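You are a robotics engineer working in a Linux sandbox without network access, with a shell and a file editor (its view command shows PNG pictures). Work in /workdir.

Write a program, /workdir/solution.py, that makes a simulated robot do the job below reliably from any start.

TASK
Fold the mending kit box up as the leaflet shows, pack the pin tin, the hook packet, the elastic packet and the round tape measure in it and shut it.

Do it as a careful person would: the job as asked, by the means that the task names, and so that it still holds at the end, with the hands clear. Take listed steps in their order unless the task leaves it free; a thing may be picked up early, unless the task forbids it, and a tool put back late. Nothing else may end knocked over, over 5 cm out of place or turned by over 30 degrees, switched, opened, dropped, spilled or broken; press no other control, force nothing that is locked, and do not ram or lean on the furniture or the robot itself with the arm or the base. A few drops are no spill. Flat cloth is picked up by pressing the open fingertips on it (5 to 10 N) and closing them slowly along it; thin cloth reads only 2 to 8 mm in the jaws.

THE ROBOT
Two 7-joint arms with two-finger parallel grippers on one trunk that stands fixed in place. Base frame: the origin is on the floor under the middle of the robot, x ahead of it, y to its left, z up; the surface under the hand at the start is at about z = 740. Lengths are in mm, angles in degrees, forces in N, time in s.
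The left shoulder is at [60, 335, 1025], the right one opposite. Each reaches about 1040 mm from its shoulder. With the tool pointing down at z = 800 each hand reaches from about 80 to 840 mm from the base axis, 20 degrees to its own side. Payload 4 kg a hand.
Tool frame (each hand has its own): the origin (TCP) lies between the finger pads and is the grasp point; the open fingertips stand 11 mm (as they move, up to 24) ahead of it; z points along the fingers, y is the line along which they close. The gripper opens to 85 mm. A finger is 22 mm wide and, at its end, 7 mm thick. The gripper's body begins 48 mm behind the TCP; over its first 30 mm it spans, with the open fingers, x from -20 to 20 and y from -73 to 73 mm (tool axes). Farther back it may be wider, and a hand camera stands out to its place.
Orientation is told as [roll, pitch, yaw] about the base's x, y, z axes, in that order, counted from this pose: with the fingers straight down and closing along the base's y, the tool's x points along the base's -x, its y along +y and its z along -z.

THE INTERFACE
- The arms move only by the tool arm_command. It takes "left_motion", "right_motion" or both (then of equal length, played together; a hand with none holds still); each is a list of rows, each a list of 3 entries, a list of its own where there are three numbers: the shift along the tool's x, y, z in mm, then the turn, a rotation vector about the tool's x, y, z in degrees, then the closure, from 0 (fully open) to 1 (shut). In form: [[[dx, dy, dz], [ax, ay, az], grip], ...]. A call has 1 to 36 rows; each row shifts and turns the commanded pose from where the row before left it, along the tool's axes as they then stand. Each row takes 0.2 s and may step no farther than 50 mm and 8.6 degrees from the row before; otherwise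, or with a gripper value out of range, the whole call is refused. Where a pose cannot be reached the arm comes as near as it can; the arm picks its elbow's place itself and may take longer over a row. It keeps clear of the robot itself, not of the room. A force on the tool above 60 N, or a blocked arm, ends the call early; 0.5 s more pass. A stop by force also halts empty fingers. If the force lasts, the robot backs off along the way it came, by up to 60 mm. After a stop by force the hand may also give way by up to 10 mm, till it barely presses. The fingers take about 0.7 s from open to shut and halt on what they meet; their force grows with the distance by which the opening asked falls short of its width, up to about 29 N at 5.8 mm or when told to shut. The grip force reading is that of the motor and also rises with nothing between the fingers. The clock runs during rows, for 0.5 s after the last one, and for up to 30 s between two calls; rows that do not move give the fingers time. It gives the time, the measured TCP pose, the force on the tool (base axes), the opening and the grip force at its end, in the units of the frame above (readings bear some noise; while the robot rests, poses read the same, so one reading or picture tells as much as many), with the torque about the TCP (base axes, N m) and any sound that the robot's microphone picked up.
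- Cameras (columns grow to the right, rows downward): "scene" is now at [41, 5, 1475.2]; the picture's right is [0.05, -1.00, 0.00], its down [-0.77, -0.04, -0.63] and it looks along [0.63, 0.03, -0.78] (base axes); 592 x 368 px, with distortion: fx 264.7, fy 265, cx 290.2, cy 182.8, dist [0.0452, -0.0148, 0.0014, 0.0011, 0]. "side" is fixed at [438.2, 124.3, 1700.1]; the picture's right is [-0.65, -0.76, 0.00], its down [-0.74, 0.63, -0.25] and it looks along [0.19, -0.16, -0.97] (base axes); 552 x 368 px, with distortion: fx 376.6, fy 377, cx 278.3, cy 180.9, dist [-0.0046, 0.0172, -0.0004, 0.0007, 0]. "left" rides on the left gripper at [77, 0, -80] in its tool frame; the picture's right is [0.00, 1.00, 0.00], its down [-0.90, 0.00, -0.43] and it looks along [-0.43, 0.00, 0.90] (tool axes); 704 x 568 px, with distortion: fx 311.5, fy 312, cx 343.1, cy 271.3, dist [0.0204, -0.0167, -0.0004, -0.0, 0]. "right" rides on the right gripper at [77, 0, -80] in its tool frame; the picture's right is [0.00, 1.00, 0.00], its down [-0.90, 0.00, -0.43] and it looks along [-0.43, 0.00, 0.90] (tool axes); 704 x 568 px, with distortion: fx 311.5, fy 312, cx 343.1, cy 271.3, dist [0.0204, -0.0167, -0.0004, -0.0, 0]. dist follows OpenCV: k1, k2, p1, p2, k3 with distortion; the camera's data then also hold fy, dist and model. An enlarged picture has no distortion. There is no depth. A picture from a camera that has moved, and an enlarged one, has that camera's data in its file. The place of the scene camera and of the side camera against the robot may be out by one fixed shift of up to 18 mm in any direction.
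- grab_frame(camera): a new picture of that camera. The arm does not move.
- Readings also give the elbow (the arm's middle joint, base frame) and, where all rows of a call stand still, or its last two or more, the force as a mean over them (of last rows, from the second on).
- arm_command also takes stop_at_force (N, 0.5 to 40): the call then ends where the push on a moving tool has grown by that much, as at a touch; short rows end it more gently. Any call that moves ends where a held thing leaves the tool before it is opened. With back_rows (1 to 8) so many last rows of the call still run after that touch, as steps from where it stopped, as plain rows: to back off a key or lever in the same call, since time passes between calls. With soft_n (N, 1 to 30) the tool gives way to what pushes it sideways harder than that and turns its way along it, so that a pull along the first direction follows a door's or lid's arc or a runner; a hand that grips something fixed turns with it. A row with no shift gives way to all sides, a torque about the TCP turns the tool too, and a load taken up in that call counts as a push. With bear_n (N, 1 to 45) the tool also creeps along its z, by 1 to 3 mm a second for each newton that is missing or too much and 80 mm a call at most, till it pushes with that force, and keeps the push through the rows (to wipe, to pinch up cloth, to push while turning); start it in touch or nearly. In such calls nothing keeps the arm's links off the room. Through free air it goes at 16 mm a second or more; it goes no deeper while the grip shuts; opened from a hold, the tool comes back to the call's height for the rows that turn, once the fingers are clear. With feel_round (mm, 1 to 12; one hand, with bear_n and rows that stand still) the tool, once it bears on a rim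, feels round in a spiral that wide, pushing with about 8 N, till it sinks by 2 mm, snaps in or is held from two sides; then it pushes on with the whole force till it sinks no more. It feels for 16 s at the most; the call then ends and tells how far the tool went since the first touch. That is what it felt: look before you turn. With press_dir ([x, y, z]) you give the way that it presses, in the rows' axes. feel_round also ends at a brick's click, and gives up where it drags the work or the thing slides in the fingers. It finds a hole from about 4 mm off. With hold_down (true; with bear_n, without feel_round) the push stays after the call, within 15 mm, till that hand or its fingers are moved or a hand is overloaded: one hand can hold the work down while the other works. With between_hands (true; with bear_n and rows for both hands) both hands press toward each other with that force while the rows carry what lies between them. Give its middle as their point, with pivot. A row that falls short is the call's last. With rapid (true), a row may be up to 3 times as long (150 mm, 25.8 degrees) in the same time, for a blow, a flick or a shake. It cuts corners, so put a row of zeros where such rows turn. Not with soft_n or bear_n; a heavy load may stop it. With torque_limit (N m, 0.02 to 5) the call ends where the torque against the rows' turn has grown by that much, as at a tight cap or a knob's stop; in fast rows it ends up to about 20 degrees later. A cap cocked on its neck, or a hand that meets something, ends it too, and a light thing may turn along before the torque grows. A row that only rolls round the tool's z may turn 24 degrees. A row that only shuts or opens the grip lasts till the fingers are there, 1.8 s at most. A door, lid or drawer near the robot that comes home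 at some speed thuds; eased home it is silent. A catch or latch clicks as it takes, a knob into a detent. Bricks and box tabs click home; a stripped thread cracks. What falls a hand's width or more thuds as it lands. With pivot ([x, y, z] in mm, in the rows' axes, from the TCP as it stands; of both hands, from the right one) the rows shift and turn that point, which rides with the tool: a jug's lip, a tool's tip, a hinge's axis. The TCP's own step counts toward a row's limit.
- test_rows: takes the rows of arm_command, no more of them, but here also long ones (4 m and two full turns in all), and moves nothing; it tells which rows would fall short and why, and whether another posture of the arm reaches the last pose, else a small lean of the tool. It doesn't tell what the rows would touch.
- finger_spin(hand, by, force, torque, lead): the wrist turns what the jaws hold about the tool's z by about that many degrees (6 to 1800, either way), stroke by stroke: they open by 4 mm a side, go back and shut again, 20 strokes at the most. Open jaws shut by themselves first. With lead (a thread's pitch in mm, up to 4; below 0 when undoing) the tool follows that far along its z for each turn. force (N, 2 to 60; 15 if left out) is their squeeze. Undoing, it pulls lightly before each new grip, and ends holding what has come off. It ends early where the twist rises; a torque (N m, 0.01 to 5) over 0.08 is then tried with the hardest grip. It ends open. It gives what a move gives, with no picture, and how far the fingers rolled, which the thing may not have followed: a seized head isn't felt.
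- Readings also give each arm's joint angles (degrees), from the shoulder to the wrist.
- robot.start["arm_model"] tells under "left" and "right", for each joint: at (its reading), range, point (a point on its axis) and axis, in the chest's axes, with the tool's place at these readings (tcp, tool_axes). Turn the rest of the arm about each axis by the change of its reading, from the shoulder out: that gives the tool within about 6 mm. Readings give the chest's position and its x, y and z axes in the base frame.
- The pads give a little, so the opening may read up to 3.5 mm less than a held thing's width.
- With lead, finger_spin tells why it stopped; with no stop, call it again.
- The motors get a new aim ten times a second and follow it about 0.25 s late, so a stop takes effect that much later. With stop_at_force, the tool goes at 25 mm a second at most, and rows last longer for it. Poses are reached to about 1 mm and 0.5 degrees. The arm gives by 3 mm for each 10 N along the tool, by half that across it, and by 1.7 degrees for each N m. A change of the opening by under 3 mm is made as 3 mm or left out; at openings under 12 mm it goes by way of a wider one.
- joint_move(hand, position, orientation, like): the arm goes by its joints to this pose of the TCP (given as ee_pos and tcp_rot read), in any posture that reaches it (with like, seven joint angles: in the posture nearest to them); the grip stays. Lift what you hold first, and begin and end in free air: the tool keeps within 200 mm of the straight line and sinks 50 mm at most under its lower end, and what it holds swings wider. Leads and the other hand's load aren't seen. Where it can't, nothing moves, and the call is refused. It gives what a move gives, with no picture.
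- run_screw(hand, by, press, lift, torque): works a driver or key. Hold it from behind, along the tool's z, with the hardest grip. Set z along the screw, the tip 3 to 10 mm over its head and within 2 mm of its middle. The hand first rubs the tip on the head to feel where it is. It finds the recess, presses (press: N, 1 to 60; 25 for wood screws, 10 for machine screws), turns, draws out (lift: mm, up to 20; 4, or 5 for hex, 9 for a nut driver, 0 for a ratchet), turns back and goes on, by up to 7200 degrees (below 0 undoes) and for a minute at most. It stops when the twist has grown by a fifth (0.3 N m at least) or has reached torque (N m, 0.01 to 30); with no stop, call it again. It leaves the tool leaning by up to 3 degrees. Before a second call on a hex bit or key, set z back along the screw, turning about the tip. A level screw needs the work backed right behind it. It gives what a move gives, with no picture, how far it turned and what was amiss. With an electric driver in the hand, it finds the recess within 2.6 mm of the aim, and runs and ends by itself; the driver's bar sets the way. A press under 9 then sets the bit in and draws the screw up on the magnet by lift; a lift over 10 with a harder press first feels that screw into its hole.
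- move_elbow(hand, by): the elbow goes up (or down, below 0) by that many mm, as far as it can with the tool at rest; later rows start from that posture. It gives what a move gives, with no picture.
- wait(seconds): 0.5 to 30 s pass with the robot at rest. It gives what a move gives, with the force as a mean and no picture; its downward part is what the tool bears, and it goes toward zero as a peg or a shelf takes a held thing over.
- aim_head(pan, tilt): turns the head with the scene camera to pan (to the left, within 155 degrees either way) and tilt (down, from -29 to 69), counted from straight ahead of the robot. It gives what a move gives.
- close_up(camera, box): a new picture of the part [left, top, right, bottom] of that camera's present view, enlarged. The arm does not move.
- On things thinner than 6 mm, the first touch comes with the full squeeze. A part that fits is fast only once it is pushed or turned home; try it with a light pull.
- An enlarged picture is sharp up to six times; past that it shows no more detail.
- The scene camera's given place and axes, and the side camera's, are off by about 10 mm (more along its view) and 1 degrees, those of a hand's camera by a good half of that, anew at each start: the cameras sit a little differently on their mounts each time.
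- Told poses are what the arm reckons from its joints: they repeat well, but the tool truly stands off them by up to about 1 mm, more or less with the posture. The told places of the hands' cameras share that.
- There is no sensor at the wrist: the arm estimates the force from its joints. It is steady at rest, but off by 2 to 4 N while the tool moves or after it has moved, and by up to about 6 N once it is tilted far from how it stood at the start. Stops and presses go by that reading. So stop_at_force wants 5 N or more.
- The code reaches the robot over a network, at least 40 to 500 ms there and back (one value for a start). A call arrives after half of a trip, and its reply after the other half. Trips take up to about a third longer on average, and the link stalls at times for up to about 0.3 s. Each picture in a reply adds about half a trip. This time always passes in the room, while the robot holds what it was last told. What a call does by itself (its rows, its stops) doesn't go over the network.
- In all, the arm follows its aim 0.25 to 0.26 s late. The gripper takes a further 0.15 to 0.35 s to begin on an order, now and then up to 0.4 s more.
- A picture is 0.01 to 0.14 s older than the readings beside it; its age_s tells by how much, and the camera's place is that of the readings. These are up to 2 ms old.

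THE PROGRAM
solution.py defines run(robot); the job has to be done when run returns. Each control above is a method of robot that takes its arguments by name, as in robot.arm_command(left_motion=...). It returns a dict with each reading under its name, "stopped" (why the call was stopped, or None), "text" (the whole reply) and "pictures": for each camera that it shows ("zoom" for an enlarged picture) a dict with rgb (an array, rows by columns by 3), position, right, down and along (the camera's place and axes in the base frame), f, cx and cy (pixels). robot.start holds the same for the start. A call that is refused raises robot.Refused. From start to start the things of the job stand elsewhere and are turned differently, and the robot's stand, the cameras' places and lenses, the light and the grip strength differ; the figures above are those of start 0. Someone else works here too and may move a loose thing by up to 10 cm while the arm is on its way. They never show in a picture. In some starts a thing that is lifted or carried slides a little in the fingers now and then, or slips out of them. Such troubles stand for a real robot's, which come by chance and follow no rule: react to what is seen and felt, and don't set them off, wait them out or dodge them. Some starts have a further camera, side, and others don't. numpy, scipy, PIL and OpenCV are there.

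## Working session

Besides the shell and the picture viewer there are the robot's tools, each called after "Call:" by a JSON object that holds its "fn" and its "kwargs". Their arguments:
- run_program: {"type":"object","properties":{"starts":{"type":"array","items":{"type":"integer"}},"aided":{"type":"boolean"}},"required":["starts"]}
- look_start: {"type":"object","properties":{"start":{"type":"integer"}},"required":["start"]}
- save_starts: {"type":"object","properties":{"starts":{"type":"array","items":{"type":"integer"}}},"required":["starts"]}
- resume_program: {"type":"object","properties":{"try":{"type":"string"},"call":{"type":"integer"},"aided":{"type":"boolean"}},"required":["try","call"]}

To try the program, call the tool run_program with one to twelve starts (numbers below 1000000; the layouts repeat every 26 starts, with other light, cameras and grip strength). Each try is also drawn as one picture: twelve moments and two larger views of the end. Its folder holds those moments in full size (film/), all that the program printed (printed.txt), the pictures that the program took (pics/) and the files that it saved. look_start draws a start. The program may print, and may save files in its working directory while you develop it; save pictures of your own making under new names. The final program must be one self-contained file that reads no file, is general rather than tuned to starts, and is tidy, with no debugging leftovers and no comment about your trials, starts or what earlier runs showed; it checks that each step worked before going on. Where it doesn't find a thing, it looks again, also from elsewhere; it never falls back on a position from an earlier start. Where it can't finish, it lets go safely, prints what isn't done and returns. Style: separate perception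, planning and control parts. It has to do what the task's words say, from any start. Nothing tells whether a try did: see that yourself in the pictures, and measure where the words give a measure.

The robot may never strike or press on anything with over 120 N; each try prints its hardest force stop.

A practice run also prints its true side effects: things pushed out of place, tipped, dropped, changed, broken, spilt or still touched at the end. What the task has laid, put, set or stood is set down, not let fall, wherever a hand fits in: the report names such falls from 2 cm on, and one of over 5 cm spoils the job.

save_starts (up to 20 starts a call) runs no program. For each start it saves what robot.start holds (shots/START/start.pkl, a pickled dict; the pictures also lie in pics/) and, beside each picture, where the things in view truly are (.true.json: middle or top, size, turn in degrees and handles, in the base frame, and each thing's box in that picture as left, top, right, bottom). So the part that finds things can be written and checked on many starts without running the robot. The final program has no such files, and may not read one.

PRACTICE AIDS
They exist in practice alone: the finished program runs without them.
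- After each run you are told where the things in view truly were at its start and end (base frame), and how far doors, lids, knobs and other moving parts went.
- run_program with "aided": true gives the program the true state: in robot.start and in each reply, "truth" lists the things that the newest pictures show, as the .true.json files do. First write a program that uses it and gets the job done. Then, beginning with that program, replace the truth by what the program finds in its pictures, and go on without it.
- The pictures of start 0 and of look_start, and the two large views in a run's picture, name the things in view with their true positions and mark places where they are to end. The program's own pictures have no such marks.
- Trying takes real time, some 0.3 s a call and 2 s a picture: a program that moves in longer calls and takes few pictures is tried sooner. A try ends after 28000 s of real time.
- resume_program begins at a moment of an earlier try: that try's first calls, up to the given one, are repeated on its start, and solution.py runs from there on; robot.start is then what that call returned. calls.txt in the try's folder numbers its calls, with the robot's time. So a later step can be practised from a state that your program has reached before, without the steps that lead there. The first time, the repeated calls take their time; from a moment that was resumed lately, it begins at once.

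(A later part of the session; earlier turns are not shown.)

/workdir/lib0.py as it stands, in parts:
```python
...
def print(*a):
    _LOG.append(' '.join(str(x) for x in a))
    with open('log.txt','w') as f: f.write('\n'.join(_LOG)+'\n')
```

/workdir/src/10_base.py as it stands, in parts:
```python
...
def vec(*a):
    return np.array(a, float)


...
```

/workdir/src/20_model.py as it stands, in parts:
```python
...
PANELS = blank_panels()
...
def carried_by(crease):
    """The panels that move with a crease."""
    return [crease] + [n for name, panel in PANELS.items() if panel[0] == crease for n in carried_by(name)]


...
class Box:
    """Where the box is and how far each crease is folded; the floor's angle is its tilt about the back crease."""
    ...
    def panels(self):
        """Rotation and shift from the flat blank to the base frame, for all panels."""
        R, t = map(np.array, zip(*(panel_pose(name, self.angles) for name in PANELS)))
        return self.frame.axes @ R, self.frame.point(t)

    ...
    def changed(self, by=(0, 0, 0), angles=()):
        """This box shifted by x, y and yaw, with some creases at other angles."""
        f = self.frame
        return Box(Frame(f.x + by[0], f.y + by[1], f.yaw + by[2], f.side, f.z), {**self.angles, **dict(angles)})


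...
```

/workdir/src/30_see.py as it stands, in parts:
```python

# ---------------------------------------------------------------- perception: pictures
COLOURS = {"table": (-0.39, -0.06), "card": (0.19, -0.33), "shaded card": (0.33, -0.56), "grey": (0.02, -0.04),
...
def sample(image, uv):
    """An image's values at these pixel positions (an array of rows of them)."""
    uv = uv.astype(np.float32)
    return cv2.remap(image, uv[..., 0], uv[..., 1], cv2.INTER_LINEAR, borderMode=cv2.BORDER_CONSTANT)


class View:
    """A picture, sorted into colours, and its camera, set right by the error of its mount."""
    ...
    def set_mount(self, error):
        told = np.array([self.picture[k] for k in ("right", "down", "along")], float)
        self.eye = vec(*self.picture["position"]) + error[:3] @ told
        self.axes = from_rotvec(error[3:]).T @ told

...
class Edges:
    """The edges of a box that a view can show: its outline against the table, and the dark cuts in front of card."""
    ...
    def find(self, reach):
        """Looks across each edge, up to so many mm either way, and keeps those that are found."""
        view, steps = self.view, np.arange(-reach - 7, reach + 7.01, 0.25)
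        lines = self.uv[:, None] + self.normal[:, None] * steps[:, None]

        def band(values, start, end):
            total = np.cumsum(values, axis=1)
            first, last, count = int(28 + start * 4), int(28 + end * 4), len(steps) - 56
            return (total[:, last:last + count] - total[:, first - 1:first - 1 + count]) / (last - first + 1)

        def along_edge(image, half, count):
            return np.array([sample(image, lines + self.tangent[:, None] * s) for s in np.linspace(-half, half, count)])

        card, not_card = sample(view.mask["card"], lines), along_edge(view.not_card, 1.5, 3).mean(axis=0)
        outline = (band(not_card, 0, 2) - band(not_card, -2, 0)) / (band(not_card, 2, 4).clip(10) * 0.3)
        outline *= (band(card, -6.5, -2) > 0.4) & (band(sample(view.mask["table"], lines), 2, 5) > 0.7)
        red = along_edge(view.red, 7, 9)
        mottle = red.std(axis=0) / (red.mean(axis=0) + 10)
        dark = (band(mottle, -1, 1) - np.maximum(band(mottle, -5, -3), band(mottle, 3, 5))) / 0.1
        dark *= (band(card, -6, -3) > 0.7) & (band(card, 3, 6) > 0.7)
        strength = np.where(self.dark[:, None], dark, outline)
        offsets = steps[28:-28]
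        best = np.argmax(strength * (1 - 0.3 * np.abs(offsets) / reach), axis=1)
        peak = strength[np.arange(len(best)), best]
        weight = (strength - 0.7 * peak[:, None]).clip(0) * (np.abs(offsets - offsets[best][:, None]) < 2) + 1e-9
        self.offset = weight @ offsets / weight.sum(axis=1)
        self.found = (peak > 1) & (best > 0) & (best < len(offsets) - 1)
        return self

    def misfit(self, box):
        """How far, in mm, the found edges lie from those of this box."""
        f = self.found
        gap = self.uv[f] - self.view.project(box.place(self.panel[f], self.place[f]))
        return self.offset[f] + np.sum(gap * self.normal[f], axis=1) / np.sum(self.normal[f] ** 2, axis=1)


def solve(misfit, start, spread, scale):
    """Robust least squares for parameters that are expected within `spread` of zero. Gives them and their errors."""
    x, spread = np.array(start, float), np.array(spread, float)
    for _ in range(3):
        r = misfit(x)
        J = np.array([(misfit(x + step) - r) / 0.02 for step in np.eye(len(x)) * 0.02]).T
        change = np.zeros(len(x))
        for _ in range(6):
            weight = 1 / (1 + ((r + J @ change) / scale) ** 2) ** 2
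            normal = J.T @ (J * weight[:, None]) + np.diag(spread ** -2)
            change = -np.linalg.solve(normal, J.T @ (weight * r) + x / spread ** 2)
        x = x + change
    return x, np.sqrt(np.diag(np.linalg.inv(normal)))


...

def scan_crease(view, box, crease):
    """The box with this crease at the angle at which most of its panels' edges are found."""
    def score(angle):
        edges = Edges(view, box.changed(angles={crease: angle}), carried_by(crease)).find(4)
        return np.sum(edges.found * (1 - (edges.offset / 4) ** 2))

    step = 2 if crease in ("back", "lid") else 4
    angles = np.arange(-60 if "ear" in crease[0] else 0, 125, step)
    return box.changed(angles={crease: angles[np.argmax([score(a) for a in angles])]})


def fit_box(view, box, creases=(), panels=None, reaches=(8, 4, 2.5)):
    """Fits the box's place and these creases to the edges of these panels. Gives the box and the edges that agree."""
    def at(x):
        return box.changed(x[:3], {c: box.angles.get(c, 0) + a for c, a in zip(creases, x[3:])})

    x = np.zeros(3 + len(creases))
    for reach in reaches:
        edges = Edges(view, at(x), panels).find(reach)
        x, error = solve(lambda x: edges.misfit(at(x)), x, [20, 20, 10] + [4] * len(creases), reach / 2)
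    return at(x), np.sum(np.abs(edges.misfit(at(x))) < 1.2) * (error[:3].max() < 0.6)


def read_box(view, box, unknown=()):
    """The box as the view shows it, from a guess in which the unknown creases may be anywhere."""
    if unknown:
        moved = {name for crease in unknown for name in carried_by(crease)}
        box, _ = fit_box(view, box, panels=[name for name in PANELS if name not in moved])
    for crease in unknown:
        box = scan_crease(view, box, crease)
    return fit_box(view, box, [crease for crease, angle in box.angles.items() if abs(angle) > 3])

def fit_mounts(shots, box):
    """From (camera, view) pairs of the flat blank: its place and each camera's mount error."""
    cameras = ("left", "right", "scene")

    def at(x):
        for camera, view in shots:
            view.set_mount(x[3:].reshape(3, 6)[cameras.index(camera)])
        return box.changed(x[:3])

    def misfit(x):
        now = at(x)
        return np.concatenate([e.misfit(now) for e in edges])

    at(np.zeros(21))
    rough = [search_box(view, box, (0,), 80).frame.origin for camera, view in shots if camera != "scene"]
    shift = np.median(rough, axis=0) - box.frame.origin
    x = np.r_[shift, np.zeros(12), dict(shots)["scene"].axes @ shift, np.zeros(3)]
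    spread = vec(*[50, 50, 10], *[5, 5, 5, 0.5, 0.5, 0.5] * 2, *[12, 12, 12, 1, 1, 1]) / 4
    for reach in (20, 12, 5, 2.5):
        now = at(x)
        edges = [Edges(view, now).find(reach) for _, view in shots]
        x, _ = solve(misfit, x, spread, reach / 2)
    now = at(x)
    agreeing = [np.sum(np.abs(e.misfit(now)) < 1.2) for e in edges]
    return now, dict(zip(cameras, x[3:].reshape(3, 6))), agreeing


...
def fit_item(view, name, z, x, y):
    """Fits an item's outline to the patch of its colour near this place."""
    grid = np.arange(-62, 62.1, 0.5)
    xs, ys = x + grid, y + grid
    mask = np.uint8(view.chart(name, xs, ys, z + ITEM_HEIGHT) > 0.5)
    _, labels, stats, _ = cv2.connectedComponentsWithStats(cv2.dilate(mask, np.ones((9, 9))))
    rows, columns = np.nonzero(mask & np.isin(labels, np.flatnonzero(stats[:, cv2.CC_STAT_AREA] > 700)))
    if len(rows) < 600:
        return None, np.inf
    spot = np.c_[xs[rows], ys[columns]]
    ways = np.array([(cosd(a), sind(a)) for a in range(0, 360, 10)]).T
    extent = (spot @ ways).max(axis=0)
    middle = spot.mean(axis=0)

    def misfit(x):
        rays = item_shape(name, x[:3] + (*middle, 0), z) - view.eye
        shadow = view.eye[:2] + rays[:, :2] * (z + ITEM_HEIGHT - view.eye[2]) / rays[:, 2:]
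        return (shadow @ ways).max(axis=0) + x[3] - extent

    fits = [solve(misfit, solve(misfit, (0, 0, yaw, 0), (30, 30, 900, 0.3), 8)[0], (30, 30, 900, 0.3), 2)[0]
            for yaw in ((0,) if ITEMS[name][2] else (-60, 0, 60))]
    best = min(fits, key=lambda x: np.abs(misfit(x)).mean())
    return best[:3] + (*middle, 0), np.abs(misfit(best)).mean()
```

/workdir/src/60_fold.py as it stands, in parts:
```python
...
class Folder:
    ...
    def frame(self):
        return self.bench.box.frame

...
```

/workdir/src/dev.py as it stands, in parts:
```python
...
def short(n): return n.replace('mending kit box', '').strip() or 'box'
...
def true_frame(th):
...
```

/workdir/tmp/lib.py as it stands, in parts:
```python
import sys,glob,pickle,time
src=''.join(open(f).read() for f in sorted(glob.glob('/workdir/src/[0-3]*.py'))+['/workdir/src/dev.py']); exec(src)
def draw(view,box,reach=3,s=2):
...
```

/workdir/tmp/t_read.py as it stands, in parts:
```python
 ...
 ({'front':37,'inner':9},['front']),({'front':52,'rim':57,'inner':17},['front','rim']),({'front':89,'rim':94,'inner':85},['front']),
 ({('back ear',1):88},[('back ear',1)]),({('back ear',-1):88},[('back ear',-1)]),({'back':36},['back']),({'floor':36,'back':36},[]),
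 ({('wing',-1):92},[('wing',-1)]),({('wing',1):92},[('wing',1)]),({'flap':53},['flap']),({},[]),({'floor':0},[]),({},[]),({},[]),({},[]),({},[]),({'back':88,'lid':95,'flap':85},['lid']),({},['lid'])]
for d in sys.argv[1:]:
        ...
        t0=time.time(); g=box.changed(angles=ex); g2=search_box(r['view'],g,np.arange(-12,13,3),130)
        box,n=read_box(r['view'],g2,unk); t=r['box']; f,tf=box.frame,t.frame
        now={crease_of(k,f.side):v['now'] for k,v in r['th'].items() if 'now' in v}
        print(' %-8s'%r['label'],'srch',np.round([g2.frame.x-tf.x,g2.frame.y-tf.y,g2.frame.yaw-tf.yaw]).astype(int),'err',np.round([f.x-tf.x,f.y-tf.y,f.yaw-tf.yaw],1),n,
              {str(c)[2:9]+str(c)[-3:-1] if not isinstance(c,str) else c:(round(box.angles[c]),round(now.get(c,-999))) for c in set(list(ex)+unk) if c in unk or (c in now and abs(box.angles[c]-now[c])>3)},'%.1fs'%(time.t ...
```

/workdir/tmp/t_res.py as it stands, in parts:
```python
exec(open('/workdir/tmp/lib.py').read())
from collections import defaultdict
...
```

```bash
cd /workdir && cp -r src tmp/src035 && python3 - <<'E'
s=open('src/30_see.py').read()
s=s.replace('''        card, not_card = sample(view.mask["card"], lines), along_edge(view.not_card, 1.5, 3).mean(axis=0)
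''','''        card, table = sample(view.mask["card"], lines), sample(view.mask["table"], lines)
        not_card = along_edge(view.not_card, 1.5, 3).mean(axis=0)
''')
s=s.replace('''(band(sample(view.mask["table"], lines), 2, 5) > 0.7)''','''(band(table, 2, 5) > 0.7)''')
s=s.replace('''        self.found = (peak > 1) & (best > 0) & (best < len(offsets) - 1)
''','''        self.found = (peak > 1) & (best > 0) & (best < len(offsets) - 1)
        missed = ~self.found & (np.mean(card + table, axis=1) > 0.9)
        self.support = np.sum(self.found * (1 - (self.offset / reach) ** 2)) - 0.7 * missed.sum()
''')
old=s[s.index("def scan_crease("):s.index("def fit_mounts(")]
new='''def scan_crease(view, box, crease):
    """The box with this crease at the angle that the edges of its panels bear out best."""
    angles = np.arange(0, 97, 2) if crease in ("back", "lid") else np.arange(-60 if "ear" in crease[0] else 0, 125, 4)
    return max((box.changed(angles={crease: angle}) for angle in angles),
               key=lambda trial: Edges(view, trial, carried_by(crease)).find(4).support)


def fit_box(view, box, creases=(), panels=None, reaches=(8, 4, 2.5)):
    """Fits the box's place and these creases to the edges of these panels. Gives the box and the edges' support."""
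    def at(x):
        return box.changed(x[:3], {c: box.angles[c] + a for c, a in zip(creases, x[3:])})

    x = np.zeros(3 + len(creases))
    for reach in reaches:
        edges = Edges(view, at(x), panels).find(reach)
        x = solve(lambda x: edges.misfit(at(x)), x, [20, 20, 10] + [4] * len(creases), reach / 2)
    return at(x), Edges(view, at(x)).find(4).support


def read_box(view, box, unknown):
    """As fit_box, from a guess in which the unknown creases may stand at any angle."""
    if unknown:
        moved = {name for crease in unknown for name in carried_by(crease)}
        box, _ = fit_box(view, box, panels=[name for name in PANELS if name not in moved])
    for crease in unknown:
        box = scan_crease(view, box, crease)
    return fit_box(view, box, [crease for crease, angle in box.angles.items() if angle])


'''
s=s.replace(old,new)
s=s.replace('''    """Robust least squares for parameters that are expected within `spread` of zero. Gives them and their errors."""''','''    """Robust least squares for parameters that are expected within `spread` of zero."""''')
s=s.replace("    return x, np.sqrt(np.diag(np.linalg.inv(normal)))\n","    return x\n")
s=s.replace("x, _ = solve(misfit, x, spread, reach / 2)","x = solve(misfit, x, spread, reach / 2)")
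s=s.replace("solve(misfit, solve(misfit, (0, 0, yaw, 0), (30, 30, 900, 0.3), 8)[0], (30, 30, 900, 0.3), 2)[0]","solve(misfit, solve(misfit, (0, 0, yaw, 0), (30, 30, 900, 0.3), 8), (30, 30, 900, 0.3), 2)")
open('src/30_see.py','w').write(s)
s=open('src/dev.py').read()
s=s.replace("x, _ = solve(","x = solve(")
open('src/dev.py','w').write(s)
s=open('tmp/t_read.py').read()
s=s.replace("({'back':36},['back'])","({'back':38,'lid':3},['back'])").replace("({'floor':36,'back':36},[])","({'floor':36,'back':36,'lid':0},[])").replace("({'floor':0},[])","({'floor':0,'lid':2},[])").replace("'lid':95,","'lid':93,")
s=s.replace("box,n=read_box(r['view'],g2,unk);","A=[read_box(r['view'],x,unk) for x in (g,g2,box)]; box=max(A,key=lambda a:a[1])[0]; n=[int(a[1]) for a in A];")
s=s.replace("'srch',np.round([g2.frame.x-tf.x,g2.frame.y-tf.y,g2.frame.yaw-tf.yaw]).astype(int),","")
open('tmp/t_read.py','w').write(s)
E
python3 tmp/t_read.py runs/035_start7 runs/035_start17 runs/035_start12 | grep -vE 'packed|released'
```

```text
runs/035_start7
 flat     err [-0.2 -0.4 -0. ] [196, 196, 196] {} 0.4s
 side     err [ 0.4 -0.2  0. ] [284, 284, 207] {"side', -1": (93, 94)} 1.5s
 side     err [ 0.8 -0.5 -0. ] [314, 314, 261] {"side',  1": (95, 94)} 1.5s
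 fear     err [ 0.7 -0.4  0. ] [301, 301, 298] {'front e 1': (89, 88)} 1.7s
 fear     err [ 1.  -0.3 -0. ] [304, 304, 305] {'front e-1': (91, 89)} 1.7s
 raised   err [ 0.8 -0.6 -0.1] [289, 289, 289] {'front': (38, 37)} 1.6s
 curled   err [ 0.5 -0.6  0.1] [342, 342, 226] {'inner': (20, 16), 'front': (51, 51), 'rim': (53, 56)} 2.2s
 locked   err [ 0.5 -0.7 -0. ] [358, 358, 368] {'inner': (27, 85), 'front': (90, 89), 'rim': (59, 94)} 1.5s
 bear     err [ 0.5 -0.7 -0. ] [327, 327, 327] {'back ea 1': (89, 89)} 1.7s
 bear     err [ 0.6 -0.8 -0.2] [308, 308, 308] {'back ea-1': (85, 87)} 1.7s
 back     err [  0.5 -12.4   0.3] [304, 304, 306] {'back': (39, -999)} 2.2s
 laid     err [ 0.3 -1.2  0.2] [244, 244, -137] {} 0.6s
 wing     err [ 0.2 -1.2  0.2] [298, 298, 298] {"wing', -1": (91, 92)} 1.5s
 wing     err [ 0.2 -1.1  0.2] [303, 303, 303] {"wing',  1": (94, 92)} 1.6s
 flap     err [ 0.2 -0.9  0.2] [305, 305, 305] {'flap': (52, 52)} 1.6s
 level    err [ 0.4 -1.9  0.1] [373, 373, -33] {} 0.6s
 tucked   err [ 0.4 -1.  -0.1] [290, 290, 144] {'lid': (90, 95)} 2.2s
 shut     err [ 0.4 -0.7 -0.1] [291, 291, 291] {'lid': (91, -999)} 2.1s
runs/035_start17
 flat     err [-0.2  1.1  0.1] [185, 185, 185] {} 0.3s
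 side     err [-0.5  0.9  0. ] [246, 246, 195] {"side', -1": (93, 95)} 1.3s
 side     err [-0.2  0.9  0.1] [271, 271, 218] {"side',  1": (96, 95)} 1.5s
 fear     err [-0.4  0.7  0.2] [254, 254, 252] {'front e 1': (90, 89)} 1.6s
 fear     err [-0.6  0.8  0.1] [258, 258, 259] {'front e-1': (93, 89)} 1.6s
 raised   err [-0.7  1.1  0. ] [251, 251, 251] {'front': (38, 38)} 1.5s
 curled   err [-0.6  0.6  0. ] [304, 304, 217] {'front': (54, 52), 'rim': (53, 57)} 2.3s
 locked   err [-0.8  0.6  0. ] [309, 309, 324] {'inner': (26, 85), 'front': (91, 89), 'rim': (60, 94)} 1.6s
 bear     err [-0.5  0.7  0.1] [289, 289, 289] {'back ea 1': (87, 88)} 1.7s
 bear     err [-0.8  0.8 -0. ] [299, 299, 299] {'back ea-1': (88, 89)} 1.7s
 back     err [-0.9 12.   0.5] [297, 297, 298] {'back': (41, -999)} 2.3s
 laid     err [-1.6  1.6 -0.3] [224, 224, -139] {} 0.6s
 wing     err [-1.3  1.4 -0.2] [294, 294, 294] {"wing', -1": (91, 92)} 1.5s
 wing     err [-1.3  1.3 -0.2] [302, 302, 302] {"wing',  1": (95, 93)} 1.6s
 flap     err [-1.5  1.6 -0.2] [303, 303, 303] {'flap': (57, 54)} 1.6s
 level    err [-1.3  2.8  0.1] [364, 364, 357] {} 0.7s
 tucked   err [-1.   1.2 -0. ] [306, 306, 152] {'lid': (90, 95)} 2.2s
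 shut     err [-1.   0.8  0.1] [309, 309, 309] {'lid': (90, -999)} 2.2s
runs/035_start12
 flat     err [-0.1  2.3 -0. ] [269, 269, 269] {} 0.3s
 side     err [-0.1  2.4 -0.1] [305, 305, 227] {"side', -1": (93, 94)} 1.4s
 side     err [ 0.2  2.3 -0. ] [330, 330, 278] {"side',  1": (95, 94)} 1.5s
 fear     err [-0.2  2.4 -0.2] [312, 312, 312] {'front e 1': (88, 88)} 1.6s
 fear     err [0.1 2.4 0.1] [308, 308, 308] {'front e-1': (90, 89)} 1.6s
 raised   err [-0.1  2.4 -0.2] [295, 295, 295] {'front': (37, 37)} 1.4s
 curled   err [-0.2  2.5 -0.2] [341, 341, 226] {'front': (52, 52), 'rim': (55, 57)} 2.1s
 locked   err [-0.   2.3 -0. ] [356, 356, 367] {'inner': (26, 85), 'front': (90, 89), 'rim': (62, 94)} 1.4s
 bear     err [-0.2  2.3 -0.1] [340, 340, 340] {'back ea 1': (88, 88)} 1.5s
 bear     err [-0.3  2.2 -0. ] [329, 329, 329] {'back ea-1': (88, 88)} 1.5s
 back     err [-0.2 13.4  0. ] [306, 306, 308] {'back': (40, -999)} 2.0s
 laid     err [-0.4  2.7 -0.1] [251, 251, -89] {} 0.5s
 wing     err [-0.5  2.7 -0.1] [290, 290, 290] {"wing', -1": (91, 92)} 1.4s
 wing     err [-0.3  2.4 -0. ] [294, 294, 294] {"wing',  1": (94, 92)} 1.4s
 flap     err [-0.4  2.4 -0.1] [297, 297, 297] {'flap': (54, 53)} 1.5s
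 level    err [-0.3  2.8 -0.1] [368, 368, -45] {} 0.6s
 tucked   err [-0.3  1.6  0.2] [282, 282, 143] {'lid': (91, 95)} 2.0s
 shut     err [ 0.2  1.6 -0.1] [283, 283, 283] {'lid': (91, -999)} 1.9s
```

```bash
cd /workdir && cat > tmp/t_cal2.py <<'E'
exec(open('/workdir/tmp/lib.py').read())
def load(d):
    fs=sorted(glob.glob(d+'/d0*.pkl'))[:14]; R=[pickle.load(open(f,'rb')) for f in fs]
    th={short(t['name']):t for r in R[3:] for t in r.get('truth',[])}
    shots=[('scene',View(R[5]['pictures']['zoom']))]+[(r['label'],View(r['pictures'][r['label']])) for r in R[6:14]]
    return shots,true_frame(th)
def fm(shots, box, spread):
    cameras=("left","right","scene")
    def at(x):
        for camera, view in shots: view.set_mount(x[3:].reshape(3, 6)[cameras.index(camera)])
        return box.changed(x[:3])
    def misfit(x):
        now=at(x); return np.concatenate([e.misfit(now) for e in edges])
    x=np.zeros(21)
    for reach in (15,8,5,2.5):
        now=at(x); edges=[Edges(view, now).find(reach) for _, view in shots]; x=solve(misfit,x,spread,reach/2)
    return x,[round(float(np.median(np.abs(e.misfit(at(x))))),2) for e in edges]
for d in ('035_start12','035_start17','035_start7','034_start18'):
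    shots,t=load('runs/'+d); box=Box(t); print(d)
    base=vec(*[50,50,10],*[5,5,5,.5,.5,.5]*2,*[12,12,12,1,1,1])
    for nm,sh,sp in (('hands/4',shots[1:],base/4),('hands/1',shots[1:],base),('left/4',shots[1:5],base/4),('right/4',shots[5:],base/4),('left/1',shots[1:5],base),('right/1',shots[5:],base)):
        x,r=fm(sh,box,sp); print('  %-8s'%nm,x[:3].round(1),x[3:9].round(1),x[9:15].round(1),r if nm=='hands/1' else '')
E
python3 tmp/t_cal2.py
```

```text
035_start12
  hands/4  [ 0.1  2.1 -0.1] [-1.6 -2.5  5.  -0.2 -0.5 -0.5] [ 0.3  4.9 -2.3  0.3 -0.3  0.7] 
  hands/1  [ 0.1  2.1 -0.1] [-1.5 -2.6  5.1 -0.2 -0.5 -0.5] [ 0.5  5.8 -2.2  0.5 -0.4  0.7] [0.37, 0.33, 0.26, 0.31, 0.19, 0.31, 0.28, 0.29]
  left/4   [ 0.8  2.8 -0.1] [-2.6 -1.7  5.2 -0.2 -0.4 -0.5] [0. 0. 0. 0. 0. 0.] 
  right/4  [-0.1  0.2  0.2] [0. 0. 0. 0. 0. 0.] [-1.7  3.8 -1.5  0.2 -0.   0.4] 
  left/1   [ 0.8  2.8 -0.1] [-2.4 -1.9  5.2 -0.2 -0.5 -0.6] [0. 0. 0. 0. 0. 0.] 
  right/1  [-0.1  0.1  0.1] [0. 0. 0. 0. 0. 0.] [-1.9  4.4 -1.6  0.3 -0.   0.6] 
035_start17
  hands/4  [-0.2  0.9 -0. ] [ 4.   0.6  3.9 -0.2  0.1  0.4] [ 0.4 -3.3 -1.7  0.1 -0.  -0.1] 
  hands/1  [-0.3  0.9 -0. ] [ 4.1  0.5  3.9 -0.2  0.1  0.4] [ 0.4 -3.5 -1.8  0.1 -0.  -0.1] [0.38, 0.37, 0.27, 0.33, 0.64, 0.4, 0.39, 0.25]
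  left/4   [-0.4  1.4 -0.1] [ 4.4  0.6  3.8 -0.2  0.1  0.4] [0. 0. 0. 0. 0. 0.] 
  right/4  [-0.4 -1.5  0.2] [0. 0. 0. 0. 0. 0.] [ 0.8 -3.7 -0.6  0.1 -0.  -0.2] 
  left/1   [-0.5  1.4 -0.1] [ 4.6  0.5  3.8 -0.2  0.   0.5] [0. 0. 0. 0. 0. 0.] 
  right/1  [-0.4 -1.5  0.2] [0. 0. 0. 0. 0. 0.] [ 0.8 -4.  -0.6  0.   0.  -0.3] 
035_start7
  hands/4  [ 0.2 -0.1 -0.1] [-0.5  1.5 -5.3  0.1  0.   0.4] [ 4.4  3.4  7.1 -0.4  0.2  0.1] 
  hands/1  [ 0.2 -0.1 -0.1] [-0.6  1.7 -5.3  0.2  0.1  0.4] [ 4.5  3.2  7.1 -0.4  0.2  0.1] [0.29, 0.4, 0.2, 0.21, 0.31, 0.27, 0.24, 0.36]
  left/4   [-1.2  1.7  0. ] [-1.5  1.1 -4.4  0.   0.2  0.4] [0. 0. 0. 0. 0. 0.] 
  right/4  [ 0.5 -0.8  0.1] [0. 0. 0. 0. 0. 0.] [ 4.5  3.5  7.  -0.4  0.2  0. ] 
  left/1   [-1.2  1.7 -0. ] [-2.   1.1 -4.5  0.1  0.3  0.4] [0. 0. 0. 0. 0. 0.] 
  right/1  [ 0.5 -0.8  0.1] [0. 0. 0. 0. 0. 0.] [ 4.5  3.4  7.  -0.4  0.2  0. ] 
034_start18
  hands/4  [-0.6 -0.5  0.4] [-3.2  1.   6.7 -0.1  0.5  0.1] [ 2.5  0.7  0.3 -0.2  0.7 -0. ] 
  hands/1  [-0.5 -0.5  0.4] [-4.7  0.1  6.7 -0.3  0.7  0.1] [ 1.8  0.   0.1 -0.3  0.8  0. ] [0.25, 0.4, 0.47, 0.5, 0.28, 0.3, 0.31, 0.3]
  left/4   [-1.8 -1.   0.1] [-1.6  1.2  6.4 -0.1  0.2  0.4] [0. 0. 0. 0. 0. 0.] 
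  right/4  [ 0.1 -0.2  0.2] [0. 0. 0. 0. 0. 0.] [ 3.3  0.6 -0.2 -0.2  0.5  0.1] 
  left/1   [-1.9 -1.   0.1] [-2.   1.3  6.5 -0.1  0.3  0.4] [0. 0. 0. 0. 0. 0.] 
  right/1  [ 0.  -0.2  0.2] [0. 0. 0. 0. 0. 0.] [ 2.8  0.2 -0.2 -0.3  0.6  0.1] 
```

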